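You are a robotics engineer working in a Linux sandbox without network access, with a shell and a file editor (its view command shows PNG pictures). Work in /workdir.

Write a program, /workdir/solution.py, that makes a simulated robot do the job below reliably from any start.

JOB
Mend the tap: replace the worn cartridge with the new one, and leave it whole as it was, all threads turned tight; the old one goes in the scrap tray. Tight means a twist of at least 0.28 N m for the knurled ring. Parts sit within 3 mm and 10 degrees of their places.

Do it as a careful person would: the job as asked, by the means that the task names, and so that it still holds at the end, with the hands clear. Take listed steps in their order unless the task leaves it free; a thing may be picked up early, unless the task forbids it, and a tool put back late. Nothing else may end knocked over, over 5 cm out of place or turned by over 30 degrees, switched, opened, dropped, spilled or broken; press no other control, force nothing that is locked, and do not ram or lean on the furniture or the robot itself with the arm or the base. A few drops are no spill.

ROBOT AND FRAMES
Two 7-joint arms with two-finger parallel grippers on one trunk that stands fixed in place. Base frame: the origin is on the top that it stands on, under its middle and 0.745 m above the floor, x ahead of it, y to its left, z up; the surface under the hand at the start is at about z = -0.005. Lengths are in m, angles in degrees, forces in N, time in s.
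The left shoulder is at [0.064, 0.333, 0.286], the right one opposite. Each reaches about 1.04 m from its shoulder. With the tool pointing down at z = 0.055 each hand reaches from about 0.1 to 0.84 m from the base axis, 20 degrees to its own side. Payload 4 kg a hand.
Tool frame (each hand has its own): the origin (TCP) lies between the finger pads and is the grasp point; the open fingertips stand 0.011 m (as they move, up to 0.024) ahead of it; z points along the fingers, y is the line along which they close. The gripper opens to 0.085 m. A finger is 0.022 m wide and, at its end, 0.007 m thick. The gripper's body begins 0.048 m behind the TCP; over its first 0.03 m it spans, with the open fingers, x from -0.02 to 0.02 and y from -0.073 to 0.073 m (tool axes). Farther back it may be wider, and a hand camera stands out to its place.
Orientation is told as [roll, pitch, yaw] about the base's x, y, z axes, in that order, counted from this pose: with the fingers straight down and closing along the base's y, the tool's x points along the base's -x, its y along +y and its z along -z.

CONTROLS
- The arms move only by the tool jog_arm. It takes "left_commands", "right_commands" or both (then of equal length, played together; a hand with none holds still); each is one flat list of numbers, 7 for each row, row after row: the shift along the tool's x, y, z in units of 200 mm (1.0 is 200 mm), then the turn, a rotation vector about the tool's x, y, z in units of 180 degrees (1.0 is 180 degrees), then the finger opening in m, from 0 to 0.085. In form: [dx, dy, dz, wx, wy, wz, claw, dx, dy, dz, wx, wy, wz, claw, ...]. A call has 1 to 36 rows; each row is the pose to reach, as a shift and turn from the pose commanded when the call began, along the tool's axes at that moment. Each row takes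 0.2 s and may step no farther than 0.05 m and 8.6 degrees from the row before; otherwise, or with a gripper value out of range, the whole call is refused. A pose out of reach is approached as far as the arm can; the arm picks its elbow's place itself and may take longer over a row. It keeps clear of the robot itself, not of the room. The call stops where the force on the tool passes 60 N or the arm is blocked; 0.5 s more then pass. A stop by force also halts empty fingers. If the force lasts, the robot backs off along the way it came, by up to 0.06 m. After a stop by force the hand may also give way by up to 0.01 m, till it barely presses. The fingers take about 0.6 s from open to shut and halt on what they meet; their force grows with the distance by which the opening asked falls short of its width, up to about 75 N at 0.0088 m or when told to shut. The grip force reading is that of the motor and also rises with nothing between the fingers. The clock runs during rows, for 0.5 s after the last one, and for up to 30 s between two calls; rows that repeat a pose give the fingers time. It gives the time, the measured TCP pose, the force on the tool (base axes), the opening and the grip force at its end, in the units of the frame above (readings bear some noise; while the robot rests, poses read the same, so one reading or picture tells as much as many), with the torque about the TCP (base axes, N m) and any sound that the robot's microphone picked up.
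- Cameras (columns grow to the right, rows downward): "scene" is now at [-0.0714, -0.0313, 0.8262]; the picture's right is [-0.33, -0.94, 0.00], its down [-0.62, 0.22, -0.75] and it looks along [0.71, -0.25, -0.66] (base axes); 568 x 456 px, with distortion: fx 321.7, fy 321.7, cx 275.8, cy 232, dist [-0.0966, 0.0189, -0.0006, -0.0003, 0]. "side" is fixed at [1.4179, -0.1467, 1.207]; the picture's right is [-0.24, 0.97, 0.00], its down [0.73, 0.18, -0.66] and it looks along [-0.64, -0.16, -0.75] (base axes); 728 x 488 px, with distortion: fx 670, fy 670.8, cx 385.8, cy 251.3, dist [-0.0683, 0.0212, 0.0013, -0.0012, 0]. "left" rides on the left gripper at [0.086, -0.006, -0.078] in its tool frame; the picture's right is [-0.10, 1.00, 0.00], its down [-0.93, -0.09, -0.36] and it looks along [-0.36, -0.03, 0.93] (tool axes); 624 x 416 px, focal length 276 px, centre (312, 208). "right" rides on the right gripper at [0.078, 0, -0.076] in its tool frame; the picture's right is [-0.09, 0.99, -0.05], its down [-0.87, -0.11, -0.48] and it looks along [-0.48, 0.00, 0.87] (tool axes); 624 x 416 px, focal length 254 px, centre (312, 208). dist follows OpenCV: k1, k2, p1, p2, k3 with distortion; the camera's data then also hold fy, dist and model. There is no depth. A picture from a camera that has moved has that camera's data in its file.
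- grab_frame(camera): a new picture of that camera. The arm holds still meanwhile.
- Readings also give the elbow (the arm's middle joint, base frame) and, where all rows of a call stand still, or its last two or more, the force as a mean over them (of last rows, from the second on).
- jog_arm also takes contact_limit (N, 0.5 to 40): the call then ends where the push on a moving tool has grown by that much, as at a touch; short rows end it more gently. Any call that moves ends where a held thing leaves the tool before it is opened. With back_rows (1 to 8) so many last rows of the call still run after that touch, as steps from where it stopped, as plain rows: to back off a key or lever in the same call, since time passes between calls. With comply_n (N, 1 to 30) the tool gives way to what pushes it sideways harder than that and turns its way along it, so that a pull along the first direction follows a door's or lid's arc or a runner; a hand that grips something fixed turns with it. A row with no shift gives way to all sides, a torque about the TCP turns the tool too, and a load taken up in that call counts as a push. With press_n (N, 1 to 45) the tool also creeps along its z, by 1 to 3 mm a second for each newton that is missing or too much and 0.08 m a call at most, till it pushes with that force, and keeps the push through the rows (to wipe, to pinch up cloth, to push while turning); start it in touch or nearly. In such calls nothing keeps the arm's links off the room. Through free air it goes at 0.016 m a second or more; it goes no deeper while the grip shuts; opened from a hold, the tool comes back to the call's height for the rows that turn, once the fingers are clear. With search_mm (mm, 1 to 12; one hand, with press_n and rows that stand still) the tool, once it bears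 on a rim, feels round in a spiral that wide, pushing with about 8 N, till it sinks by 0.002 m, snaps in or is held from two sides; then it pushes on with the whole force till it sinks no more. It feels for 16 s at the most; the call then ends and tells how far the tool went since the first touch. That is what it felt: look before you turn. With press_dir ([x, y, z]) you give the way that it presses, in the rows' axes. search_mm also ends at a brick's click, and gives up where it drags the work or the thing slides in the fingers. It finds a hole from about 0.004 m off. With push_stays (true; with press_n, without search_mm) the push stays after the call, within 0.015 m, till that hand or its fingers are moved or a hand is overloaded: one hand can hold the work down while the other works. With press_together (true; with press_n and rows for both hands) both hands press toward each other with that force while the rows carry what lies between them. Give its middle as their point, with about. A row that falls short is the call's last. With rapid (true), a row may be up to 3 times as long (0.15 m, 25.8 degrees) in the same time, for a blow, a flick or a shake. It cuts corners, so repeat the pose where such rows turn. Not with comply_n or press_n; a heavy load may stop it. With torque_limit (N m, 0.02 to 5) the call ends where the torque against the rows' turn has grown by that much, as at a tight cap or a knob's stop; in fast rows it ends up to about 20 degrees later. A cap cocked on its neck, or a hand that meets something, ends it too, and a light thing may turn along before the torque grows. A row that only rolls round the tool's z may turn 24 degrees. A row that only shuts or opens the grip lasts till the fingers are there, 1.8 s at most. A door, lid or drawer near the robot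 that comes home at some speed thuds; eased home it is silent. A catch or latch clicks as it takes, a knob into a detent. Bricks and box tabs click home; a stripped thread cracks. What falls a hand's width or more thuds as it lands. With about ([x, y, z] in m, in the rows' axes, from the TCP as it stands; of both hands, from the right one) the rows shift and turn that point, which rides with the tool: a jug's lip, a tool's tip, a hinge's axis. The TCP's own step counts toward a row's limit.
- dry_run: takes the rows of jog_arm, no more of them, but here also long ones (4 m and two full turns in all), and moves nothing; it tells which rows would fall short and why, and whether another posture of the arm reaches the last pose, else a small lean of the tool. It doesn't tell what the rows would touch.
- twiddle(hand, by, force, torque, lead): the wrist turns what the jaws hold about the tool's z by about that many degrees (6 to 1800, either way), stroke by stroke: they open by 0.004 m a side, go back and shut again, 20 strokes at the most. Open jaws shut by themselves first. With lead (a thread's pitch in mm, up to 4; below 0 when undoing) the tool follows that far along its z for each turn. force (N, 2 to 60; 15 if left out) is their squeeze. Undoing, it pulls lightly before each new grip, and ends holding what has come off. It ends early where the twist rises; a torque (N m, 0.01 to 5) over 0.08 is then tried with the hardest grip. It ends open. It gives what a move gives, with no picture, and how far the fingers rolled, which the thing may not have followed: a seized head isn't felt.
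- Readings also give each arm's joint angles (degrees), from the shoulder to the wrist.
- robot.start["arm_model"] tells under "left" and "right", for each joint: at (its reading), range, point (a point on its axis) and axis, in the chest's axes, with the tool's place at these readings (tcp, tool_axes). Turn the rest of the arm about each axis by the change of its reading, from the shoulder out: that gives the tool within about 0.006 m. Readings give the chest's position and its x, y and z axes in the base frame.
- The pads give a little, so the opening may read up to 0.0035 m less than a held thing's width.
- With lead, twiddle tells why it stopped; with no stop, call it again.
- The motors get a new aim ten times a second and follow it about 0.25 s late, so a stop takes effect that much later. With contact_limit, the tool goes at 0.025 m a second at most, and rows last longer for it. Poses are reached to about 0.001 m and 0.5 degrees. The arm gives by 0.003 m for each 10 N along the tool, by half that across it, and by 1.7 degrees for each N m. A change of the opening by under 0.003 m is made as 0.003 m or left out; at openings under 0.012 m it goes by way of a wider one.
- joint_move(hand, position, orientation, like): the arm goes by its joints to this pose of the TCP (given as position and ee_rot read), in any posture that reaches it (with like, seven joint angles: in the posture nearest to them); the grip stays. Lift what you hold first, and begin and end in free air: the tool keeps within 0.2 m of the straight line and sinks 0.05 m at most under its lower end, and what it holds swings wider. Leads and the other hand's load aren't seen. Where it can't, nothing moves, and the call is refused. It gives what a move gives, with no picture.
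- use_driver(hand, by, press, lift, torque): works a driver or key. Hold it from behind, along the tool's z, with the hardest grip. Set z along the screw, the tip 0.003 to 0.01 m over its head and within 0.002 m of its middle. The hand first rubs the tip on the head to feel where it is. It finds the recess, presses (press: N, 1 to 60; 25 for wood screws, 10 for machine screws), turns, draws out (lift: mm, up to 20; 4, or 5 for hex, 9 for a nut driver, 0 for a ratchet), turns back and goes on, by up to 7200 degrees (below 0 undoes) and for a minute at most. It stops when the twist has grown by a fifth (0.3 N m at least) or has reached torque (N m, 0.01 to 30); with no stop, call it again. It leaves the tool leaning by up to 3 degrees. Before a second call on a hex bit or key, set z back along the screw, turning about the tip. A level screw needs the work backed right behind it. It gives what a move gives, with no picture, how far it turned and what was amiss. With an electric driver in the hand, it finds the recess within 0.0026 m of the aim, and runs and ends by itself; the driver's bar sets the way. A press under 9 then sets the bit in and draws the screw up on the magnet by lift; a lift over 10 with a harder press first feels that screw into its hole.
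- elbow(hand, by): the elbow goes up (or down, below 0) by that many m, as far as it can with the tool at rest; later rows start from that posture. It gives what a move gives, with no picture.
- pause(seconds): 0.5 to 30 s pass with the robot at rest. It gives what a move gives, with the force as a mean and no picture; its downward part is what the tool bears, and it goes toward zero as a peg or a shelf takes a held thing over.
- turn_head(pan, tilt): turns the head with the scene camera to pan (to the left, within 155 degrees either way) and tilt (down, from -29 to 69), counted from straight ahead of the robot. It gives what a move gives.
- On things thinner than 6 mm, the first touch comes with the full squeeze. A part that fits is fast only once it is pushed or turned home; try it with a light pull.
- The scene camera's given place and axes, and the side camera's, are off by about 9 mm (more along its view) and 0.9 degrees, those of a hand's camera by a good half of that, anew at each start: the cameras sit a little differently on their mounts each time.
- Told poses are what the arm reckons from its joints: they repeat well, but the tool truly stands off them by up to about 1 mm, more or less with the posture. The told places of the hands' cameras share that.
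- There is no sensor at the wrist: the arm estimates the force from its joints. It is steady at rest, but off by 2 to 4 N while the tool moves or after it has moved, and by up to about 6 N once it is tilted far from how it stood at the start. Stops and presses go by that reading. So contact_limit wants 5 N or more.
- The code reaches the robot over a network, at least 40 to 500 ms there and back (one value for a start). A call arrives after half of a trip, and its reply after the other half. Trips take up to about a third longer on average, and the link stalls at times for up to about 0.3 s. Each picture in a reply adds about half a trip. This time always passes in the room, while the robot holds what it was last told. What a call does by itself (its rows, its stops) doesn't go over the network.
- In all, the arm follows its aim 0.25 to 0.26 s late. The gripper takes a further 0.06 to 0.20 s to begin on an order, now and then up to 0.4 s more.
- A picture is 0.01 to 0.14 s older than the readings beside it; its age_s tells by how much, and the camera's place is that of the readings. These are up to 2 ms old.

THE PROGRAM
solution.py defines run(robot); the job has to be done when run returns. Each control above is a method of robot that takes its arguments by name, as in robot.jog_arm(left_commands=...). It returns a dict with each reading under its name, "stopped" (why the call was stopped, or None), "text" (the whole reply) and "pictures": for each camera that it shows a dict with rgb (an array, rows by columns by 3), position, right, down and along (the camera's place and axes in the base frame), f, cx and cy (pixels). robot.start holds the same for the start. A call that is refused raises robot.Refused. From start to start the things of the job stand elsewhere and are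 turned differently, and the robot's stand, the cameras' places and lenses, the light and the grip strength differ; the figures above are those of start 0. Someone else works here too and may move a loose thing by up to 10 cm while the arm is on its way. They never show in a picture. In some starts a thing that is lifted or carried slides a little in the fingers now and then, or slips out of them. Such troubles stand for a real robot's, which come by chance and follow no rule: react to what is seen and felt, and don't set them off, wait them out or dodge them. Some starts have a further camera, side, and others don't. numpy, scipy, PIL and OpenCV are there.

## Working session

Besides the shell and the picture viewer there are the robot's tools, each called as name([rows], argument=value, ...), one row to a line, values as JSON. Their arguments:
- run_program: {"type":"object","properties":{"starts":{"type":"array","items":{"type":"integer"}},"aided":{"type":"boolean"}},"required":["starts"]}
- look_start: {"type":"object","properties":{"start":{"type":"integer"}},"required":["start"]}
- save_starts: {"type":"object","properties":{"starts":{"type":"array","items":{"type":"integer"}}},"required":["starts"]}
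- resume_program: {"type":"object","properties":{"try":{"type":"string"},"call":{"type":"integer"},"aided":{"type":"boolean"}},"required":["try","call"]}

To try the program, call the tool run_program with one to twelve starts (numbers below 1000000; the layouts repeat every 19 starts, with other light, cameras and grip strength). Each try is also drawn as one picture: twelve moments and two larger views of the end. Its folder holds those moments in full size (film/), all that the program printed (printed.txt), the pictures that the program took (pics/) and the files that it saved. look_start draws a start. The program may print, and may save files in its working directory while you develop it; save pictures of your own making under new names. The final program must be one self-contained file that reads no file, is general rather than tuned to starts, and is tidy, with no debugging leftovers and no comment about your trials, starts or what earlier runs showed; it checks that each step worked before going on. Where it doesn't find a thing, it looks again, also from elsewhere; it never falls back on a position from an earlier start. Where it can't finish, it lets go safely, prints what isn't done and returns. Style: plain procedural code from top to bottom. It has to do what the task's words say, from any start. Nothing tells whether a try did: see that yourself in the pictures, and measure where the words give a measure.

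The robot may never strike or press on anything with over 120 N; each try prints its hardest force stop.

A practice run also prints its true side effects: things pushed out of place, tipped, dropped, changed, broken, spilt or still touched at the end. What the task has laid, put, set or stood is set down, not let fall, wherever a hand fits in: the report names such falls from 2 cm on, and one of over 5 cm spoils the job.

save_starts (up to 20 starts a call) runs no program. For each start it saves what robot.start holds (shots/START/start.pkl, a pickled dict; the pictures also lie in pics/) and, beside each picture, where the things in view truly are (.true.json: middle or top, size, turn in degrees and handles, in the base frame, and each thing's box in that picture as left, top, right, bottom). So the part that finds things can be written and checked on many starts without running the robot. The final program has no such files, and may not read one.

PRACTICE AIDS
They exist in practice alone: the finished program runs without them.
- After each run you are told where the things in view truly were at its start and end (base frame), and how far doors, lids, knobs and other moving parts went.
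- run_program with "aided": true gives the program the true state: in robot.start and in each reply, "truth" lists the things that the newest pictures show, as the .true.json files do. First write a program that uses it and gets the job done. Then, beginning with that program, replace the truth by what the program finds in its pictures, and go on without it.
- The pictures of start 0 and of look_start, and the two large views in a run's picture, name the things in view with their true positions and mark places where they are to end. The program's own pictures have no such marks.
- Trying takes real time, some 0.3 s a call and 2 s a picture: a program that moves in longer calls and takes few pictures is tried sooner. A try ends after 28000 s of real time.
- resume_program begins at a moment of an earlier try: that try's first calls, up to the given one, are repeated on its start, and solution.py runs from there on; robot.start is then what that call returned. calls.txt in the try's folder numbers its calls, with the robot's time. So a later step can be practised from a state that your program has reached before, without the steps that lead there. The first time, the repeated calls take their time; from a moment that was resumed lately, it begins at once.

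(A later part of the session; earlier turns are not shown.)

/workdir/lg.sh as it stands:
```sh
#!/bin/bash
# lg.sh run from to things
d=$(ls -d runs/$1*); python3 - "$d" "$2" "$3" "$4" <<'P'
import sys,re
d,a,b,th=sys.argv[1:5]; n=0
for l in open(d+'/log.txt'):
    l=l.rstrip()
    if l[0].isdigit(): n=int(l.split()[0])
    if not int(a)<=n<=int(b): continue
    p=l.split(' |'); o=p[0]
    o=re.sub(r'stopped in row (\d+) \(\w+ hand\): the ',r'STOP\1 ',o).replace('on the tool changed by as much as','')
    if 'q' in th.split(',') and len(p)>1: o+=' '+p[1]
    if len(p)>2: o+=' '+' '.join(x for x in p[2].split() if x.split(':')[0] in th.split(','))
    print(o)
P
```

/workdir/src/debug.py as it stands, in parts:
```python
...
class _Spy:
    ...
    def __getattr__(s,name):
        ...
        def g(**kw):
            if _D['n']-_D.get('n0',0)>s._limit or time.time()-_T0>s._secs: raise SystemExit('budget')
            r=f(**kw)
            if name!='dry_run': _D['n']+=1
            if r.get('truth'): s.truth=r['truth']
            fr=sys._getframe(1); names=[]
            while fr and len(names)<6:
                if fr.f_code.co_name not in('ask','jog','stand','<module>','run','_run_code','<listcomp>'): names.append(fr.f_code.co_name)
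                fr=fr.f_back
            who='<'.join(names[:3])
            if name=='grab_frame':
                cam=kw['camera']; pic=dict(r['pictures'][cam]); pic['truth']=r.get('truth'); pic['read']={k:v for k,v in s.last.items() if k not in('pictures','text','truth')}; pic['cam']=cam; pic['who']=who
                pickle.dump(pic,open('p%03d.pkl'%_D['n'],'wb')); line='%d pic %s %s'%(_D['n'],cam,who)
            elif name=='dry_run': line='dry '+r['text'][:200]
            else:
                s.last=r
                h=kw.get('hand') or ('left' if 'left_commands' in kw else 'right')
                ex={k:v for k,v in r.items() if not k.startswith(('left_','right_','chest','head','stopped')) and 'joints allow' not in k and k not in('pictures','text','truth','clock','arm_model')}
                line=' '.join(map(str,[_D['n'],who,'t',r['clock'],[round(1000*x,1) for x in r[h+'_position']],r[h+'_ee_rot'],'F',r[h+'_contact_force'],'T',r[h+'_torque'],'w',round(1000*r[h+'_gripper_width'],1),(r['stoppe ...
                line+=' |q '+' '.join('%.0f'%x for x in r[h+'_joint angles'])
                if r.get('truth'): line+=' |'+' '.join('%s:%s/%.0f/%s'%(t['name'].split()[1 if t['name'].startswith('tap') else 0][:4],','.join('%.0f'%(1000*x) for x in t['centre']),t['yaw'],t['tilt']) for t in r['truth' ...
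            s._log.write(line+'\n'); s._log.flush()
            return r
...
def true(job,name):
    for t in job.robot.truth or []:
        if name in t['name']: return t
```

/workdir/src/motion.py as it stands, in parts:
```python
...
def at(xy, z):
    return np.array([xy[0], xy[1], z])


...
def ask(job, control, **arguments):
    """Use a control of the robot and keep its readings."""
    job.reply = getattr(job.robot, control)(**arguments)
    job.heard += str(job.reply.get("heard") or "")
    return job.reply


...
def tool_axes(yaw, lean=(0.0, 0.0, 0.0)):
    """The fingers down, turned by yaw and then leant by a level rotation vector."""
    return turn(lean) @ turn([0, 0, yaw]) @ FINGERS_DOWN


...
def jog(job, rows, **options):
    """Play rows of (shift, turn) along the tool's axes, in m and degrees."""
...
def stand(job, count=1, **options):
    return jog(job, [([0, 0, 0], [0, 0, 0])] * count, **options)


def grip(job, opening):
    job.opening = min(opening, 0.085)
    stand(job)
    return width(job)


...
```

```bash
cd /workdir; ./lg.sh 010 149 153 q;  ./lg.sh 010 165 200 new,mixe; ./lg.sh 010 208 230 q,new,knur,mixe
```

```text
149 _run_module_as_main t 209.1 [417.7 -23.5 134.9] [0.2 0.1 13.3] F [1.7 0.2 -1.1] T [0.05 0.23 0.11] w 84.8   q 1 66 -87 95 66 86 100 
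150 move<_run_module_as_main t 211.6 [417.3 -23.1 200.4] [0.0 0.0 -60.2] F [0.4 0.1 -2.0] T [0.1 0.09 0.04] w 40.4   q 1 52 -79 89 51 82 36 
151 _run_module_as_main t 214.6 [417.2 -23.3 199.9] [0.0 0.0 -60.0] F [0.7 -0.5 -0.3] T [0.22 0.1 0.08] w 40.4  {'right hand out of reach approached as far as the arm can': 'row 1'} q 31 28 -15 90 8 62 72 
152 move<_run_module_as_main t 217.4 [573.6 217.6 186.8] [-0.2 13.9 -133.5] F [-0.8 -0.6 -1.6] T [0.12 -0.2 0.01] w 40.4   q 47 59 3 33 -3 74 1 
153 move<_run_module_as_main t 218.5 [573.0 217.0 128.3] [0.3 12.3 -132.8] F [0.7 0.5 0.7] T [-0.02 0.18 -0.02] w 40.4   q 48 63 3 36 -2 69 1 
165 move<_run_module_as_main t 235.5 [475.7 160.3 109.9] [0.0 -0.3 102.8] F [-1.0 -1.4 0.1] T [0.3 -0.25 0.09] w 30.0   new:476,160,39/103/0 mixe:450,-16,59/103/0
166 move<move_exactly<_run_module_as_main t 236.5 [474.4 158.7 82.5] [0.0 0.3 103.3] F [0.8 -1.0 -0.5] T [0.23 0.06 0.13] w 30.0   new:476,160,39/103/0 mixe:450,-16,59/103/0
167 move<move_exactly<_run_module_as_main t 237.4 [475.2 160.2 83.5] [0.1 -0.3 102.7] F [0.7 -1.8 -1.0] T [0.31 -0.03 0.13] w 30.0   new:476,160,39/103/0 mixe:450,-16,59/103/0
168 move<move_exactly<_run_module_as_main t 238.4 [474.7 159.4 82.7] [0.0 0.3 103.3] F [0.9 0.0 -1.2] T [0.12 0.14 0.13] w 30.0   new:476,160,39/103/0 mixe:450,-16,59/103/0
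169 pic right _run_module_as_main
170 grip<_run_module_as_main t 239.9 [474.9 159.5 83.0] [0.0 0.2 103.3] F [0.9 -0.1 -1.6] T [0.13 0.14 0.13] w 8.5   new:476,160,39/103/1 mixe:450,-16,59/103/0
171 grip<_run_module_as_main t 241.2 [474.9 159.5 83.0] [0.0 0.2 103.3] F [0.8 -0.2 -1.7] T [0.14 0.1 0.11] w 30.0   new:476,160,39/103/0 mixe:450,-16,59/103/0
172 move<move_exactly<_run_module_as_main t 244.1 [475.1 159.7 83.3] [0.1 0.0 -167.3] F [0.5 -1.0 -0.8] T [0.27 0.1 0.05] w 30.0   new:476,160,39/103/0 mixe:450,-16,59/103/0
173 pic right _run_module_as_main
174 grip<_run_module_as_main t 245.6 [475.0 159.8 83.5] [0.1 0.1 -167.2] F [-0.3 -1.1 0.1] T [0.28 -0.03 0.12] w 8.5   new:476,160,39/103/1 mixe:450,-16,59/103/0
175 move<_run_module_as_main t 247.3 [474.5 159.4 209.6] [0.1 0.0 -167.3] F [0.6 0.2 -0.8] T [-0.04 -0.02 0.15] w 8.5   new:476,160,165/103/1 mixe:450,-16,59/103/0
176 move<_run_module_as_main t 249.4 [418.0 -23.4 210.2] [-0.4 0.1 -163.0] F [0.5 -0.1 -1.7] T [0.12 0.07 0.12] w 8.5   new:419,-23,166/107/1 mixe:450,-16,59/103/0
177 move<move_exactly<_run_module_as_main t 250.2 [418.5 -23.5 195.1] [-0.2 0.0 -163.1] F [1.3 0.1 -0.5] T [0.06 0.24 0.11] w 8.5   new:419,-23,151/107/1 mixe:450,-16,59/103/0
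178 move<move_exactly<_run_module_as_main t 251.1 [419.2 -22.9 196.3] [0.4 0.0 -163.0] F [0.3 -0.1 -0.5] T [0.01 0.1 0.03] w 8.5   new:420,-23,152/107/0 mixe:450,-16,59/103/0
179 move<move_exactly<_run_module_as_main t 252.2 [417.2 -22.8 195.6] [-0.1 0.0 -163.1] F [1.2 0.4 -1.0] T [-0.03 0.21 0.08] w 8.5   new:418,-22,151/107/1 mixe:450,-16,59/103/0
180 pic right _run_module_as_main
181 shift<_run_module_as_main t 253.4 [417.6 -22.7 193.4] [-0.1 -0.1 -163.1] F [0.6 1.0 -0.1] T [-0.09 0.09 0.0] w 8.5   new:419,-22,149/107/1 mixe:450,-16,59/103/0
182 shift<_run_module_as_main t 254.2 [417.5 -22.7 190.2] [-0.1 -0.2 -163.1] F [0.0 -1.3 -0.2] T [0.14 0.03 0.14] w 8.5   new:418,-22,146/107/1 mixe:450,-16,59/103/0
183 shift<_run_module_as_main t 255.1 [417.2 -23.0 189.7] [-0.1 -0.1 -163.1] F [-0.5 -2.5 5.1] T [0.12 0.23 0.17] w 8.5   new:418,-22,145/107/1 mixe:450,-16,59/103/0
184 shift<_run_module_as_main t 256.0 [417.2 -23.1 189.7] [-0.2 -0.1 -163.1] F [-1.1 -3.1 9.2] T [0.11 0.28 0.16] w 8.5   new:418,-23,145/107/1 mixe:450,-16,59/103/0
185 shift<_run_module_as_main t 256.9 [417.3 -23.3 189.6] [-0.2 -0.1 -163.1] F [-2.2 -4.1 14.6] T [0.01 0.33 0.17] w 8.5   new:418,-23,145/107/1 mixe:450,-16,59/103/0
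186 shift<_run_module_as_main t 257.7 [417.4 -23.6 189.4] [-0.2 -0.2 -163.1] F [-3.5 -5.2 20.1] T [-0.03 0.4 0.16] w 8.5   new:418,-23,145/107/1 mixe:450,-16,59/103/0
187 shift<_run_module_as_main t 258.6 [418.6 -23.3 176.4] [0.0 0.0 -163.1] F [2.0 -0.5 3.1] T [-0.18 0.17 0.17] w 8.5   new:420,-23,132/107/0 mixe:450,-16,59/103/0
188 shift<_run_module_as_main t 259.5 [418.6 -23.3 173.9] [0.1 0.1 -163.1] F [3.4 -1.3 4.0] T [-0.16 0.27 0.22] w 8.5   new:419,-23,130/107/0 mixe:450,-16,59/103/0
189 shift<_run_module_as_main t 260.3 [418.4 -23.3 170.9] [0.0 0.1 -163.1] F [2.2 -1.2 2.9] T [-0.14 0.15 0.12] w 8.5   new:420,-23,127/107/0 mixe:450,-16,59/103/0
190 shift<_run_module_as_main t 261.2 [418.4 -23.5 168.1] [0.0 0.1 -163.1] F [0.7 -1.6 3.2] T [-0.04 -0.2 0.12] w 8.5   new:420,-23,124/107/0 mixe:450,-16,59/103/0
191 shift<_run_module_as_main t 262.1 [418.0 -23.3 164.2] [0.0 0.1 -163.1] F [1.6 -1.5 3.6] T [-0.08 -0.1 0.15] w 8.5   new:419,-23,120/107/0 mixe:450,-16,59/103/0
192 shift<_run_module_as_main t 263.1 [418.6 -23.3 161.3] [-0.1 0.0 -163.1] F [0.5 -2.1 3.6] T [0.05 0.0 0.1] w 8.5   new:420,-23,117/107/0 mixe:450,-16,59/103/0
193 shift<_run_module_as_main t 263.9 [418.3 -23.2 158.6] [0.0 0.1 -163.1] F [1.3 -1.5 3.5] T [-0.1 -0.07 0.14] w 8.5   new:419,-23,114/107/0 mixe:450,-16,59/103/0
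194 shift<_run_module_as_main t 264.8 [418.7 -23.2 157.5] [0.0 0.0 -163.1] F [-0.8 -1.7 6.7] T [-0.23 0.02 0.13] w 8.5   new:420,-23,113/107/0 mixe:450,-16,59/103/0
195 shift<_run_module_as_main t 265.7 [418.6 -23.1 157.5] [0.0 0.1 -163.1] F [-1.1 -1.8 12.0] T [-0.3 0.04 0.14] w 8.5   new:420,-23,113/107/0 mixe:450,-16,59/103/0
196 shift<_run_module_as_main t 266.6 [418.6 -23.1 157.5] [0.0 0.1 -163.1] F [-2.3 -3.0 17.7] T [-0.32 0.07 0.14] w 8.5   new:420,-23,113/107/0 mixe:450,-16,59/103/0
197 shift<_run_module_as_main t 267.5 [418.6 -23.1 157.5] [-0.1 0.1 -163.1] F [-3.6 -4.1 23.2] T [-0.35 0.11 0.13] w 8.5   new:420,-23,113/107/0 mixe:450,-16,59/103/0
198 shift<_run_module_as_main t 268.3 [418.6 -23.1 157.4] [-0.1 0.2 -163.1] F [-5.0 -5.3 28.9] T [-0.4 0.17 0.13] w 8.5   new:420,-23,113/107/0 mixe:450,-16,59/103/0
199 _run_module_as_main t 270.6 [418.7 -23.0 157.4] [-0.2 0.2 -163.1] F [-4.9 -5.3 28.7] T [-0.35 0.16 0.13] w 8.5   new:420,-23,113/107/0 mixe:450,-16,59/103/0
200 grip<_run_module_as_main t 272.3 [418.2 -23.0 157.1] [-0.1 0.2 -163.1] F [0.4 -0.4 -0.2] T [0.01 0.14 0.17] w 60.5   new:420,-23,113/107/0 mixe:450,-16,59/103/0
```

```bash
cd /workdir && ./lg.sh 010 201 202 q; sed -i "s/'_run_code',/'_run_code','_run_module_as_main',/" src/debug.py
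cat > e1.py <<'E'
def run(robot):
    robot=_Spy(robot); _D['n']=_D['n0']=201
    am={'left':{'point':[[0.06,0.33,0],[0,0,0]]},'right':{'point':[[0.06,-0.33,0],[0,0,0]]}}
    job=SimpleNamespace(robot=robot,hand='right',opening=0.06,heard='',arm_model=am)
    ask(job,'pause',seconds=0.5)
    c=np.array([0.4184,-0.0232]); Y=193
    q=np.array([0.4765,-0.274])
    ask(job,'joint_move',hand='right',position=[0.4765,-0.274,0.2],orientation=[0,0,103.0],like=job.reply['right_joint angles'])
    stand(job); stand(job,5)
    jog(job,[([0,0,0.028*i],[0,0,0]) for i in range(1,6)]); stand(job); stand(job,5)
    jog(job,[([0,0,0.0051*i],[0,0,0]) for i in range(1,6)]); stand(job); stand(job,5)
    grip(job,0); grip(job,0.05)
    jog(job,[([0,0,0],[0,0,-22.5*i]) for i in range(1,5)]); stand(job); stand(job,5)
    grip(job,0)
    jog(job,[([0,0,-0.0311*i],[0,0,0]) for i in range(1,6)]); stand(job); stand(job,5)
    d=tool_axes(193).T@at(c-q,0)
    jog(job,[(d*i/20,[0,0,-167*i/20]) for i in range(1,21)]); stand(job); stand(job,5)
    robot.grab_frame(camera='right')
    jog(job,[([0,0,0.005*i],[0,0,0]) for i in range(1,7)])
    jog(job,[([0,0,0.002*i],[0,0,0]) for i in range(1,16)],contact_limit=6)
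    stand(job,3,press_n=10)
    for k in range(6):
        jog(job,[([0,0,0],[0,0,22.5*i]) for i in range(1,3)],press_n=10)
E
cat src/motion.py src/debug.py e1.py > solution.py
```

```text
201 move<_run_module_as_main t 273.6 [417.7 -23.4 185.4] [0.0 -0.3 -163.0] F [1.2 1.7 -3.1] T [-0.24 0.19 0.08] w 60.5   q 48 29 12 92 -7 60 -18 
```

resume_program(try="runs/010_start2", call=201, aided=true)

```text
start 2: the program ran to its end; ended at 328 s after 32 calls; force stops 0; side effects: mixer nut is still touched; picture: runs/011_start2/film.png
truly, at the start (base frame, m): new cartridge middle [0.576, 0.22, 0.039], turned 103.0 degrees; chrome dome middle [0.423, -0.022, 0.123], turned 100.0 degrees; tap lever middle [0.453, -0.017, 0.148], turned 100.0 degrees; scrap tray top [0.356, 0.231, 0.009], turned 79.0 degrees; mixer tap middle [0.456, -0.016, 0.059], turned 100.0 degrees; tap leaflet middle [0.154, 0.057, 0.121], turned 91.0 degrees; tap repair board middle [0.455, -0.016, 0.002], turned 90.0 degrees; scrap tray middle [0.356, 0.231, 0.016], turned 79.0 degrees
truly, at the end (base frame, m): new cartridge middle [0.42, -0.023, 0.113], turned 107.0 degrees; knurled ring middle [0.418, -0.023, 0.121], turned 121.0 degrees; chrome dome middle [0.394, -0.261, 0.015], turned 100.0 degrees; tap lever middle [0.454, -0.167, 0.019], turned 100.0 degrees; worn cartridge middle [0.357, 0.231, 0.043], turned 104.0 degrees; scrap tray top [0.357, 0.232, 0.009], turned 79.0 degrees; mixer tap middle [0.45, -0.016, 0.059], turned 103.0 degrees; tap repair board middle [0.455, -0.016, 0.002], turned 90.0 degrees; tap leaflet middle [0.154, 0.057, 0.121], turned 91.0 degrees; scrap tray middle [0.357, 0.232, 0.016], turned 79.0 degrees
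```

```bash
cd /workdir; ./lg.sh 011 200 222 x; ./lg.sh 011 223 260 knur,mixe
```

```text
202  t 274.7 [417.3 -23.4 185.0] [0.0 -0.3 -163.1] F [1.2 1.5 -2.9] T [-0.2 0.19 0.08] w 60.5   
203  t 278.2 [476.6 -274.1 200.0] [-0.2 0.1 102.9] F [0.7 0.0 -0.2] T [0.01 0.07 -0.01] w 60.5   
204  t 279.0 [476.7 -273.8 200.2] [-0.2 0.1 102.9] F [0.8 -0.1 -0.3] T [0.01 0.09 -0.01] w 60.5   
205  t 280.7 [476.6 -273.9 200.1] [-0.2 0.1 102.9] F [0.8 -0.1 -0.2] T [0.02 0.08 -0.01] w 60.5   
206  t 282.4 [476.6 -274.3 59.7] [-0.1 0.2 103.0] F [0.5 -0.7 0.5] T [0.1 0.1 0.1] w 60.5   
207  t 283.2 [476.4 -274.4 60.4] [-0.2 0.1 103.0] F [0.6 -0.3 0.3] T [0.01 0.11 0.08] w 60.5   
208  t 284.9 [476.4 -274.5 60.3] [-0.2 0.1 103.0] F [0.7 -0.4 0.3] T [0.02 0.11 0.08] w 60.5   
209  t 286.6 [476.1 -274.4 34.1] [-0.1 0.1 102.9] F [-0.1 -0.6 0.1] T [0.1 -0.07 0.11] w 60.5   
210  t 287.4 [476.3 -274.3 34.7] [-0.2 0.1 102.9] F [0.4 -0.3 0.5] T [0.06 -0.02 0.13] w 60.5   
211  t 289.1 [476.2 -274.3 34.6] [-0.2 0.1 102.9] F [0.3 -0.2 0.4] T [0.05 -0.04 0.12] w 60.5   
212 grip t 290.9 [476.2 -274.3 34.7] [-0.2 0.2 102.9] F [0.3 -0.4 0.6] T [0.06 -0.03 0.14] w 38.0   
213 grip t 292.4 [476.2 -274.3 34.7] [-0.2 0.2 102.9] F [0.3 -0.3 0.4] T [0.08 -0.03 0.14] w 49.7   
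214  t 294.2 [476.6 -273.8 34.7] [0.2 -0.1 -166.7] F [0.1 0.6 -0.1] T [-0.04 -0.03 0.0] w 49.7   
215  t 295.1 [476.3 -273.9 34.6] [0.2 -0.1 -167.1] F [0.1 0.1 0.2] T [-0.01 -0.01 0.01] w 49.7   
216  t 296.8 [476.3 -273.9 34.6] [0.2 -0.1 -167.1] F [0.1 0.3 0.2] T [-0.02 0.01 0.01] w 49.7   
217 grip t 298.0 [476.3 -273.9 34.7] [0.2 -0.1 -167.1] F [0.2 0.2 0.3] T [-0.02 0.02 0.01] w 38.0   
218  t 300.5 [477.0 -273.4 189.6] [0.2 -0.1 -167.1] F [1.2 -0.7 -0.1] T [0.11 0.12 0.12] w 38.0   
219  t 301.4 [476.9 -273.5 189.7] [0.2 -0.1 -167.1] F [1.2 -0.8 -0.2] T [0.13 0.11 0.11] w 38.0   
220  t 303.0 [476.9 -273.5 189.6] [0.2 -0.1 -167.1] F [1.3 -0.8 -0.2] T [0.12 0.13 0.12] w 38.0   
221  t 307.8 [418.5 -23.4 189.3] [0.1 0.0 -0.1] F [1.8 0.7 -2.1] T [-0.07 0.28 0.16] w 38.0   
222  t 308.7 [418.5 -23.3 189.1] [0.1 0.0 -0.1] F [1.6 0.0 -0.8] T [0.09 0.29 0.1] w 38.0   
223  t 310.3 [418.5 -23.3 189.1] [0.1 0.0 -0.1] F [1.5 0.1 -0.8] T [0.09 0.28 0.1] w 38.0   knur:418,-23,168/30/0 mixe:450,-16,59/103/0
224 pic right
225  t 313.3 [418.4 -23.0 160.3] [0.1 0.0 -0.1] F [1.3 0.3 -1.2] T [0.12 0.2 0.08] w 38.0   knur:418,-23,139/30/0 mixe:450,-16,59/103/0
226  t 316.1 [418.1 -23.0 142.9] [0.0 0.3 -0.1] F [1.2 0.4 0.2] T [0.05 0.07 0.08] w 37.6 STOP11 force   knur:418,-23,122/30/0 mixe:450,-16,59/103/0
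227  t 317.4 [418.1 -23.0 142.9] [0.0 0.2 -0.1] F [-0.7 -1.8 10.0] T [0.0 0.19 0.08] w 38.0   knur:418,-23,122/30/0 mixe:450,-16,59/103/0
228  t 319.2 [418.1 -22.9 142.7] [0.1 0.2 -45.0] F [-2.4 -0.8 7.3] T [-0.01 0.05 0.12] w 37.6   knur:418,-23,121/-15/0 mixe:450,-16,59/103/0
229  t 321.1 [418.1 -22.9 142.6] [0.1 0.2 -90.1] F [-0.4 -2.7 7.9] T [0.19 0.28 0.16] w 37.6   knur:418,-23,121/-60/0 mixe:450,-16,59/103/0
230  t 322.9 [418.2 -22.9 142.4] [0.0 0.3 -134.9] F [-0.8 -1.2 7.5] T [-0.1 0.31 0.08] w 37.6   knur:418,-23,121/-104/0 mixe:450,-16,59/103/0
231  t 324.8 [418.3 -23.0 142.0] [0.0 0.3 -179.7] F [-0.4 -1.9 10.4] T [0.0 0.28 0.17] w 37.6   knur:418,-23,121/-149/0 mixe:450,-16,59/103/0
232  t 326.6 [418.3 -23.0 141.8] [0.0 0.2 135.1] F [-2.7 -1.2 12.6] T [-0.27 0.14 0.12] w 37.6   knur:418,-23,121/165/0 mixe:450,-16,59/103/0
233  t 328.4 [418.3 -23.0 141.7] [0.0 0.2 90.3] F [-1.8 -1.1 8.9] T [-0.06 0.09 0.08] w 37.6   knur:418,-23,121/121/0 mixe:450,-16,59/103/0
```

```bash
cd /workdir && cat > e1.py <<'E'
def run(robot):
    robot=_Spy(robot); _D['n']=_D['n0']=233
    job=SimpleNamespace(robot=robot,hand='right',opening=0.0,heard='')
    ask(job,'pause',seconds=0.5)
    def back(a=270):
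        grip(job,0.048); jog(job,[([0,0,-0.003],[0,0,-a/12*i]) for i in range(1,13)]); grip(job,0)
    for s in range(2):
        back()
        jog(job,[([0,0,0],[0,0,22.5*i]) for i in range(1,13)],press_n=10,torque_limit=0.3)
    back()
    stand(job,3,press_n=20)
    for k in range(27):
        jog(job,[([0,0,0],[0,0,min(10,5*i)]) for i in range(1,6)],press_n=20)
        if job.reply['right_torque'][2]>0.75 or abs(true(job,'mixer')['yaw']-103)>4: break
    ask(job,'pause',seconds=1)
    grip(job,0.048)
    for k in range(3): ask(job,'pause',seconds=8)
E
cat src/motion.py src/debug.py e1.py > solution.py
```

```text
(no output)
```

resume_program(try="runs/011_start2", call=233, aided=true)

```text
start 2: the program crashed; ended at 331 s after 3 calls; force stops 0; side effects: the hand isn't clear of mixer nut; picture: runs/012_start2/film.png
truly, at the start (base frame, m): new cartridge middle [0.576, 0.22, 0.039], turned 103.0 degrees; chrome dome middle [0.423, -0.022, 0.123], turned 100.0 degrees; tap lever middle [0.453, -0.017, 0.148], turned 100.0 degrees; scrap tray top [0.356, 0.231, 0.009], turned 79.0 degrees; mixer tap middle [0.456, -0.016, 0.059], turned 100.0 degrees; tap leaflet middle [0.154, 0.057, 0.121], turned 91.0 degrees; tap repair board middle [0.455, -0.016, 0.002], turned 90.0 degrees; scrap tray middle [0.356, 0.231, 0.016], turned 79.0 degrees
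truly, at the end (base frame, m): new cartridge middle [0.42, -0.023, 0.113], turned 107.0 degrees; knurled ring middle [0.418, -0.023, 0.121], turned 121.0 degrees; chrome dome middle [0.394, -0.261, 0.015], turned 100.0 degrees; tap lever middle [0.454, -0.167, 0.019], turned 100.0 degrees; worn cartridge middle [0.357, 0.231, 0.043], turned 104.0 degrees; scrap tray top [0.357, 0.232, 0.009], turned 79.0 degrees; mixer tap middle [0.45, -0.016, 0.059], turned 103.0 degrees; tap repair board middle [0.455, -0.016, 0.002], turned 90.0 degrees; tap leaflet middle [0.154, 0.057, 0.121], turned 91.0 degrees; scrap tray middle [0.357, 0.232, 0.016], turned 79.0 degrees
Traceback (most recent call last):
  File "solution.py", line 217, in run
    back()
    ~~~~^^
  File "solution.py", line 215, in back
    grip(job,0.048); jog(job,[([0,0,-0.003],[0,0,-a/12*i]) for i in range(1,13)]); grip(job,0)
                     ~~~^^^^^^^^^^^^^^^^^^^^^^^^^^^^^^^^^^^^^^^^^^^^^^^^^^^^^^^^^
  File "solution.py", line 113, in jog
    return ask(job, "jog_arm", **options)
  File "solution.py", line 43, in ask
    job.reply = getattr(job.robot, control)(**arguments)
                ~~~~~~~~~~~~~~~~~~~~~~~~~~~^^^^^^^^^^^^^
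  File "solution.py", line 183, in g
    r=f(**kw)
Refused: row 1 steps farther than a row can; nothing moved
```

```bash
cd /workdir; ./lg.sh 012 223 290 knur,mixe
```

```text
234  t 329.6 [418.2 -23.0 141.9] [0.0 0.2 90.3] F [-1.7 -1.1 9.0] T [-0.05 0.07 0.08] w 37.6   knur:418,-23,121/121/0 mixe:450,-16,59/103/0
235 grip<back t 331.1 [418.2 -23.1 141.7] [0.0 0.2 90.3] F [0.2 0.1 0.7] T [0.02 0.02 0.06] w 47.6   knur:418,-23,121/121/0 mixe:450,-16,59/103/0
```

```bash
cd /workdir && sed -i 's/jog(job,\[(\[0,0,-0.003\],\[0,0,-a/jog(job,[([0,0,0],[0,0,-a/' e1.py && cat src/motion.py src/debug.py e1.py > solution.py
```

```text
(no output)
```

resume_program(try="runs/011_start2", call=233, aided=true)

```text
start 2: the program ran to its end; ended at 393 s after 19 calls; force stops 0; side effects: the hand isn't clear of mixer nut; picture: runs/013_start2/film.png
truly, at the start (base frame, m): new cartridge middle [0.576, 0.22, 0.039], turned 103.0 degrees; chrome dome middle [0.423, -0.022, 0.123], turned 100.0 degrees; tap lever middle [0.453, -0.017, 0.148], turned 100.0 degrees; scrap tray top [0.356, 0.231, 0.009], turned 79.0 degrees; mixer tap middle [0.456, -0.016, 0.059], turned 100.0 degrees; tap leaflet middle [0.154, 0.057, 0.121], turned 91.0 degrees; tap repair board middle [0.455, -0.016, 0.002], turned 90.0 degrees; scrap tray middle [0.356, 0.231, 0.016], turned 79.0 degrees
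truly, at the end (base frame, m): new cartridge middle [0.42, -0.023, 0.113], turned 98.0 degrees; knurled ring middle [0.418, -0.023, 0.12], turned -157.0 degrees; chrome dome middle [0.394, -0.261, 0.015], turned 100.0 degrees; tap lever middle [0.454, -0.167, 0.019], turned 100.0 degrees; worn cartridge middle [0.357, 0.231, 0.043], turned 104.0 degrees; scrap tray top [0.357, 0.232, 0.009], turned 79.0 degrees; mixer tap middle [0.451, -0.02, 0.059], turned 94.0 degrees; tap repair board middle [0.455, -0.016, 0.002], turned 90.0 degrees; tap leaflet middle [0.154, 0.057, 0.121], turned 91.0 degrees; scrap tray middle [0.357, 0.232, 0.016], turned 79.0 degrees
```

```bash
cd /workdir; ./lg.sh 013 236 290 knur,mixe
```

```text
236 back t 335.7 [419.2 -23.4 137.0] [0.3 -0.1 -0.1] F [0.4 1.0 -0.2] T [-0.03 0.16 0.1] w 47.6   knur:418,-23,121/121/0 mixe:450,-16,59/103/0
237 grip<back t 337.0 [419.1 -23.0 137.2] [0.3 -0.1 -0.2] F [0.3 1.9 -0.2] T [0.01 0.13 0.07] w 38.0   knur:418,-23,121/121/0 mixe:450,-16,59/103/0
238  t 344.8 [418.5 -22.1 136.1] [0.1 -0.2 89.8] F [-2.7 -0.6 10.1] T [0.03 0.16 0.1] w 38.0   knur:418,-23,119/-149/0 mixe:450,-16,59/103/0
239 grip<back t 346.3 [418.5 -22.2 136.2] [0.1 -0.1 89.8] F [0.8 -0.5 0.4] T [0.19 0.15 0.07] w 48.4   knur:417,-23,120/-148/0 mixe:449,-16,59/103/0
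240 back t 350.8 [418.5 -23.2 130.8] [0.1 -0.1 0.1] F [1.0 1.2 -0.6] T [-0.13 0.06 0.12] w 48.4   knur:417,-23,120/-148/0 mixe:449,-16,59/103/0
241 grip<back t 352.6 [419.2 -23.3 130.9] [0.0 -0.1 0.1] F [2.1 -2.5 -0.7] T [0.04 0.26 0.02] w 46.8   knur:418,-24,120/-148/0 mixe:450,-16,59/103/0
242  t 353.6 [419.1 -23.8 130.7] [0.0 -0.1 -1.2] F [1.4 3.9 -2.2] T [-1.21 -0.16 0.15] w 46.8 STOP1 torque grew by the amount asked; the com  knur:418,-24,120/-149/0 mixe:450,-17,59/102/0
243 grip<back t 355.0 [418.2 -23.0 130.2] [-0.2 0.0 -0.9] F [0.9 0.1 -0.6] T [0.06 0.14 0.17] w 48.4   knur:418,-24,120/-149/0 mixe:450,-17,59/102/0
244 back t 358.2 [417.4 -23.2 130.6] [-0.2 0.0 98.2] F [1.0 -0.3 -0.2] T [0.08 0.17 0.01] w 48.4  {'right hand out of reach approached as far as the arm can': 'row 5 (row 5: joint 6 7 at its end (1 is at the shoulder); short by 0.001 m and 13.0 degrees)'} knur:418,-24,120/-149/0 mixe:450,-17,59/102/0
245 grip<back t 360.0 [417.3 -23.2 130.8] [-0.1 0.0 98.2] F [2.3 0.5 0.2] T [-0.18 0.67 0.3] w 46.0   knur:418,-24,120/-149/0 mixe:450,-17,59/102/0
246  t 361.3 [417.3 -23.2 130.8] [-0.1 -0.1 98.2] F [-2.5 -3.9 20.6] T [0.07 0.3 0.29] w 46.0   knur:418,-24,120/-149/0 mixe:450,-17,59/102/0
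247  t 363.0 [418.0 -22.3 131.0] [-0.2 -0.2 90.3] F [2.2 -0.1 19.8] T [-0.19 0.39 1.08] w 46.0   knur:418,-23,120/-157/0 mixe:451,-20,59/94/0
248  t 364.6 [418.0 -22.3 131.0] [-0.2 -0.2 90.2] F [2.1 -0.3 19.4] T [-0.12 0.3 1.11] w 46.0   knur:418,-23,120/-157/0 mixe:451,-20,59/94/0
249 grip t 366.4 [418.0 -22.4 131.0] [-0.2 -0.2 90.3] F [0.3 -0.9 -0.2] T [0.07 0.06 0.12] w 48.4   knur:418,-23,120/-157/0 mixe:451,-20,59/94/0
250  t 375.1 [418.0 -22.4 131.0] [-0.2 -0.2 90.3] F [0.3 -0.8 -0.2] T [0.04 0.07 0.13] w 48.4   knur:418,-23,120/-157/0 mixe:451,-20,59/94/0
251  t 383.8 [418.0 -22.4 131.0] [-0.2 -0.2 90.3] F [0.3 -0.8 -0.2] T [0.04 0.07 0.12] w 48.4   knur:418,-23,120/-157/0 mixe:451,-20,59/94/0
252  t 392.4 [418.0 -22.4 131.0] [-0.2 -0.2 90.3] F [0.2 -0.9 -0.2] T [0.05 0.04 0.12] w 48.4   knur:418,-23,120/-157/0 mixe:451,-20,59/94/0
```

```bash
cd /workdir && cat > e1.py <<'E'
def run(robot):
    robot=_Spy(robot); _D['n']=_D['n0']=233
    job=SimpleNamespace(robot=robot,hand='right',opening=0.0,heard='')
    ask(job,'pause',seconds=0.5)
    def dz(d): jog(job,[([0,0,d],[0,0,0])])
    def back(a=270,d=0.005):
        dz(-0.005); grip(job,0.048); jog(job,[([0,0,0],[0,0,-a/12*i]) for i in range(1,13)]); grip(job,0); dz(d)
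    for s in range(2):
        back()
        jog(job,[([0,0,0.0015/16*i],[0,0,22.5*i]) for i in range(1,13)],torque_limit=0.3)
    back(d=0.01)
    for k in range(27):
        jog(job,[([0,0,0.00004],[0,0,min(10,5*i)]) for i in range(1,5)])
        if job.reply['right_torque'][2]>0.75 or abs(true(job,'mixer')['yaw']-103)>4: break
    ask(job,'pause',seconds=1)
    dz(-0.01)
    grip(job,0.048)
    for k in range(3): ask(job,'pause',seconds=5)
E
cat src/motion.py src/debug.py e1.py > solution.py
```

```text
(no output)
```

resume_program(try="runs/011_start2", call=233, aided=true)

```text
start 2: the program ran to its end; ended at 426 s after 51 calls; force stops 0; side effects: the hand isn't clear of mixer nut; picture: runs/014_start2/film.png
truly, at the start (base frame, m): new cartridge middle [0.576, 0.22, 0.039], turned 103.0 degrees; chrome dome middle [0.423, -0.022, 0.123], turned 100.0 degrees; tap lever middle [0.453, -0.017, 0.148], turned 100.0 degrees; scrap tray top [0.356, 0.231, 0.009], turned 79.0 degrees; mixer tap middle [0.456, -0.016, 0.059], turned 100.0 degrees; tap leaflet middle [0.154, 0.057, 0.121], turned 91.0 degrees; tap repair board middle [0.455, -0.016, 0.002], turned 90.0 degrees; scrap tray middle [0.356, 0.231, 0.016], turned 79.0 degrees
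truly, at the end (base frame, m): new cartridge middle [0.42, -0.022, 0.113], turned 107.0 degrees; knurled ring middle [0.419, -0.023, 0.117], turned 30.0 degrees; chrome dome middle [0.394, -0.261, 0.015], turned 100.0 degrees; tap lever middle [0.455, -0.167, 0.019], turned 100.0 degrees; worn cartridge middle [0.357, 0.231, 0.043], turned 104.0 degrees; scrap tray top [0.357, 0.232, 0.009], turned 79.0 degrees; mixer tap middle [0.451, -0.015, 0.059], turned 103.0 degrees; tap repair board middle [0.456, -0.015, 0.002], turned 90.0 degrees; tap leaflet middle [0.154, 0.057, 0.121], turned 91.0 degrees; scrap tray middle [0.357, 0.232, 0.016], turned 79.0 degrees
```

```bash
cd /workdir; ./lg.sh 014 240 299 knur,mixe | grep -v -E "dz<back|grip<back" | cut -c1-175
```

```text
240  t 342.6 [418.2 -22.5 141.6] [-0.1 -0.3 90.1] F [-2.2 -2.2 10.9] T [0.38 0.4 0.19] w 38.0   knur:418,-23,119/-150/0 mixe:450,-16,59/103/0
243 back t 349.0 [419.0 -22.9 141.5] [0.0 0.1 0.2] F [1.0 -0.4 0.5] T [0.14 0.16 0.06] w 47.6   knur:418,-23,120/-150/0 mixe:450,-16,59/103/0
246  t 355.9 [418.3 -22.6 140.5] [-0.1 -0.2 90.1] F [-0.3 -0.9 8.5] T [0.47 0.6 0.05] w 37.6   knur:418,-23,118/-60/0 mixe:450,-16,59/103/0
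249 back t 362.1 [418.7 -23.4 140.2] [0.2 0.0 0.1] F [0.5 -0.4 -0.8] T [0.03 0.03 0.03] w 47.6   knur:418,-23,118/-60/0 mixe:450,-16,59/103/0
252  t 366.3 [419.0 -23.0 140.5] [0.1 0.0 -10.1] F [-2.0 -5.7 21.0] T [0.14 0.53 0.19] w 38.0   knur:418,-23,118/-70/0 mixe:450,-16,59/103/0
253  t 367.8 [419.0 -23.0 140.4] [0.1 0.0 -20.1] F [-2.3 -4.7 20.2] T [-0.03 0.37 0.13] w 38.0   knur:418,-23,118/-80/0 mixe:450,-16,59/103/0
254  t 369.3 [419.0 -23.1 140.4] [0.1 0.0 -29.9] F [-2.0 -4.3 20.3] T [0.0 0.48 0.04] w 38.0   knur:418,-23,118/-89/0 mixe:450,-15,59/103/0
255  t 370.8 [418.9 -23.1 140.4] [0.1 0.0 -39.9] F [-2.5 -4.5 19.8] T [-0.01 0.34 0.02] w 38.0   knur:418,-23,118/-99/0 mixe:450,-15,59/103/0
256  t 372.3 [418.9 -23.2 140.3] [0.1 0.0 -49.8] F [-2.8 -3.5 20.3] T [-0.3 0.31 0.04] w 38.0   knur:418,-23,118/-109/0 mixe:450,-15,59/103/0
257  t 373.8 [418.8 -23.2 140.3] [0.1 0.0 -59.9] F [-3.1 -5.5 20.2] T [0.09 0.27 0.02] w 38.0   knur:418,-23,118/-119/0 mixe:450,-15,59/103/0
258  t 375.2 [418.7 -23.2 140.2] [0.1 0.0 -69.8] F [-3.8 -5.3 20.6] T [0.05 0.16 0.12] w 38.0   knur:418,-23,118/-129/0 mixe:450,-15,59/103/0
259  t 376.7 [418.7 -23.2 140.2] [0.1 0.0 -79.9] F [-2.5 -4.5 20.0] T [0.03 0.22 0.22] w 38.0   knur:418,-23,118/-140/0 mixe:450,-15,59/103/0
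260  t 378.2 [418.6 -23.2 140.2] [0.1 0.0 -89.8] F [-2.5 -4.5 20.8] T [-0.06 0.41 0.03] w 38.0   knur:418,-23,118/-149/0 mixe:450,-15,59/103/0
261  t 379.6 [418.5 -23.2 140.1] [0.1 0.0 -99.9] F [-2.6 -4.9 19.3] T [0.09 0.3 0.18] w 38.0   knur:418,-23,118/-160/0 mixe:450,-15,59/103/0
262  t 381.1 [418.4 -23.1 140.1] [0.1 0.0 -109.8] F [-3.1 -2.6 20.2] T [-0.31 0.37 0.12] w 38.0   knur:418,-23,118/-169/0 mixe:450,-15,59/103/0
263  t 382.8 [418.4 -23.0 140.0] [0.1 0.0 -119.9] F [-3.1 -5.0 19.5] T [0.03 0.33 0.23] w 38.0   knur:418,-23,118/-179/0 mixe:451,-15,59/103/0
264  t 384.3 [418.3 -23.0 140.0] [0.1 0.1 -129.8] F [-3.6 -3.5 18.5] T [-0.07 0.17 0.03] w 38.0   knur:419,-23,118/171/0 mixe:451,-15,59/103/0
265  t 385.7 [418.3 -22.9 140.0] [0.1 0.1 -139.9] F [-3.3 -3.7 19.5] T [0.01 0.36 0.15] w 38.0   knur:419,-23,118/160/0 mixe:451,-15,59/103/0
266  t 387.2 [418.2 -22.8 139.9] [0.1 0.1 -149.8] F [-1.6 -3.6 19.8] T [0.02 0.44 0.05] w 38.0   knur:419,-23,118/151/0 mixe:451,-15,59/103/0
267  t 388.7 [418.0 -22.6 139.9] [0.1 0.1 -159.9] F [-3.1 -2.6 19.6] T [-0.04 0.41 -0.03] w 38.0   knur:419,-23,118/141/0 mixe:451,-15,59/103/0
268  t 390.2 [418.0 -22.5 139.8] [0.1 0.1 -169.8] F [-2.6 -3.1 18.2] T [0.07 0.47 0.1] w 38.0   knur:419,-23,118/131/0 mixe:451,-15,59/103/0
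269  t 391.7 [418.0 -22.4 139.8] [0.1 0.2 -179.6] F [-3.3 -2.6 19.6] T [0.04 0.26 0.05] w 38.0   knur:419,-23,118/121/0 mixe:451,-15,59/103/0
270  t 393.1 [418.1 -22.3 139.8] [0.1 0.2 170.4] F [-3.0 -2.6 19.4] T [0.04 0.38 0.03] w 38.0   knur:419,-23,118/111/0 mixe:451,-15,59/103/0
271  t 394.6 [418.1 -22.2 139.7] [0.1 0.2 160.4] F [-3.9 -3.4 18.3] T [0.08 0.31 0.15] w 38.0   knur:419,-23,118/101/0 mixe:451,-15,59/103/0
272  t 396.1 [418.2 -22.1 139.7] [0.1 0.2 150.4] F [-3.8 -3.0 20.1] T [-0.1 0.22 0.07] w 38.0   knur:419,-23,118/91/0 mixe:451,-15,59/103/0
273  t 397.6 [418.3 -22.1 139.4] [0.1 0.2 140.1] F [-2.2 -2.2 16.9] T [-0.12 0.46 0.21] w 38.0   knur:419,-23,118/80/0 mixe:451,-15,59/103/0
274  t 399.1 [418.3 -22.0 139.4] [0.1 0.2 130.1] F [-2.5 -2.1 16.4] T [-0.07 0.33 0.11] w 38.0   knur:419,-23,118/71/0 mixe:451,-15,59/103/0
275  t 400.6 [418.4 -22.0 139.4] [0.1 0.2 120.3] F [-2.6 -3.1 16.2] T [0.0 0.25 0.09] w 38.0   knur:419,-23,118/61/0 mixe:451,-15,59/103/0
276  t 402.0 [418.5 -22.0 139.3] [0.1 0.1 110.0] F [-2.0 -0.9 16.5] T [-0.11 0.22 0.05] w 38.0   knur:419,-23,117/50/0 mixe:451,-15,59/103/0
277  t 403.5 [418.6 -21.9 139.3] [0.1 0.1 100.2] F [-2.7 -0.9 14.7] T [-0.11 0.21 -0.03] w 38.0   knur:419,-23,117/41/0 mixe:451,-15,59/103/0
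278  t 405.0 [418.8 -21.9 139.2] [0.1 0.1 90.1] F [-2.1 -1.1 16.6] T [-0.18 0.11 0.09] w 38.0   knur:419,-23,117/30/0 mixe:451,-15,59/103/0
279  t 406.7 [418.8 -21.9 139.2] [0.1 0.1 90.1] F [-2.0 -1.1 16.7] T [-0.18 0.15 0.09] w 38.0   knur:419,-23,117/30/0 mixe:451,-15,59/103/0
280 dz t 407.6 [418.8 -22.0 139.2] [0.1 0.1 90.1] F [2.2 2.8 0.0] T [-0.01 -0.07 0.1] w 37.6   knur:419,-23,117/30/0 mixe:451,-15,59/103/0
281 grip t 408.6 [418.4 -23.2 140.2] [0.1 0.1 90.1] F [0.1 -1.2 -0.6] T [0.23 0.02 0.04] w 47.6   knur:419,-23,117/30/0 mixe:451,-15,59/103/0
282  t 414.3 [418.4 -23.2 140.2] [0.1 0.1 90.1] F [0.2 -1.0 -0.6] T [0.19 0.03 0.04] w 47.6   knur:419,-23,117/30/0 mixe:451,-15,59/103/0
283  t 420.0 [418.4 -23.2 140.2] [0.1 0.1 90.1] F [0.1 -1.1 -0.8] T [0.21 0.02 0.05] w 47.6   knur:419,-23,117/30/0 mixe:451,-15,59/103/0
284  t 425.7 [418.4 -23.2 140.2] [0.1 0.1 90.1] F [0.2 -1.0 -0.7] T [0.2 0.02 0.04] w 47.6   knur:419,-23,117/30/0 mixe:451,-15,59/103/0
```

```bash
cd /workdir && cat > e1.py <<'E'
def run(robot):
    robot=_Spy(robot); _D['n']=_D['n0']=281
    job=SimpleNamespace(robot=robot,hand='right',opening=0.048,heard='')
    ask(job,'pause',seconds=0.5)
    def dz(d): jog(job,[([0,0,d],[0,0,0])])
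    jog(job,[([0,0,0],[0,0,-270/12*i]) for i in range(1,13)]); grip(job,0); dz(0.01)
    for k in range(40):
        jog(job,[([0,0,0.00002],[0,0,5]) for i in range(1,4)])
        if job.reply['right_torque'][2]>0.75 or abs(true(job,'mixer')['yaw']-103)>4: break
    ask(job,'pause',seconds=1)
    dz(-0.01)
    grip(job,0.048)
    for k in range(3): ask(job,'pause',seconds=5)
    grip(job,0); dz(0.01)
    for k in range(8):
        jog(job,[([0,0,0],[0,0,-2]) for i in range(1,4)])
E
cat src/motion.py src/debug.py e1.py > solution.py
```

```text
(no output)
```

resume_program(try="runs/014_start2", call=281, aided=true)

```text
start 2: the program ran to its end; ended at 502 s after 60 calls; force stops 0; side effects: mixer nut is still touched; picture: runs/015_start2/film.png
truly, at the start (base frame, m): new cartridge middle [0.576, 0.22, 0.039], turned 103.0 degrees; chrome dome middle [0.423, -0.022, 0.123], turned 100.0 degrees; tap lever middle [0.453, -0.017, 0.148], turned 100.0 degrees; scrap tray top [0.356, 0.231, 0.009], turned 79.0 degrees; mixer tap middle [0.456, -0.016, 0.059], turned 100.0 degrees; tap leaflet middle [0.154, 0.057, 0.121], turned 91.0 degrees; tap repair board middle [0.455, -0.016, 0.002], turned 90.0 degrees; scrap tray middle [0.356, 0.231, 0.016], turned 79.0 degrees
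truly, at the end (base frame, m): new cartridge middle [0.418, -0.023, 0.113], turned 107.0 degrees; knurled ring middle [0.417, -0.023, 0.117], turned -154.0 degrees; chrome dome middle [0.395, -0.261, 0.015], turned 100.0 degrees; tap lever middle [0.455, -0.166, 0.019], turned 100.0 degrees; worn cartridge middle [0.357, 0.231, 0.043], turned 104.0 degrees; scrap tray top [0.357, 0.232, 0.009], turned 79.0 degrees; mixer tap middle [0.449, -0.016, 0.059], turned 103.0 degrees; tap repair board middle [0.456, -0.015, 0.002], turned 90.0 degrees; tap leaflet middle [0.154, 0.057, 0.121], turned 91.0 degrees; scrap tray middle [0.357, 0.232, 0.016], turned 79.0 degrees
```

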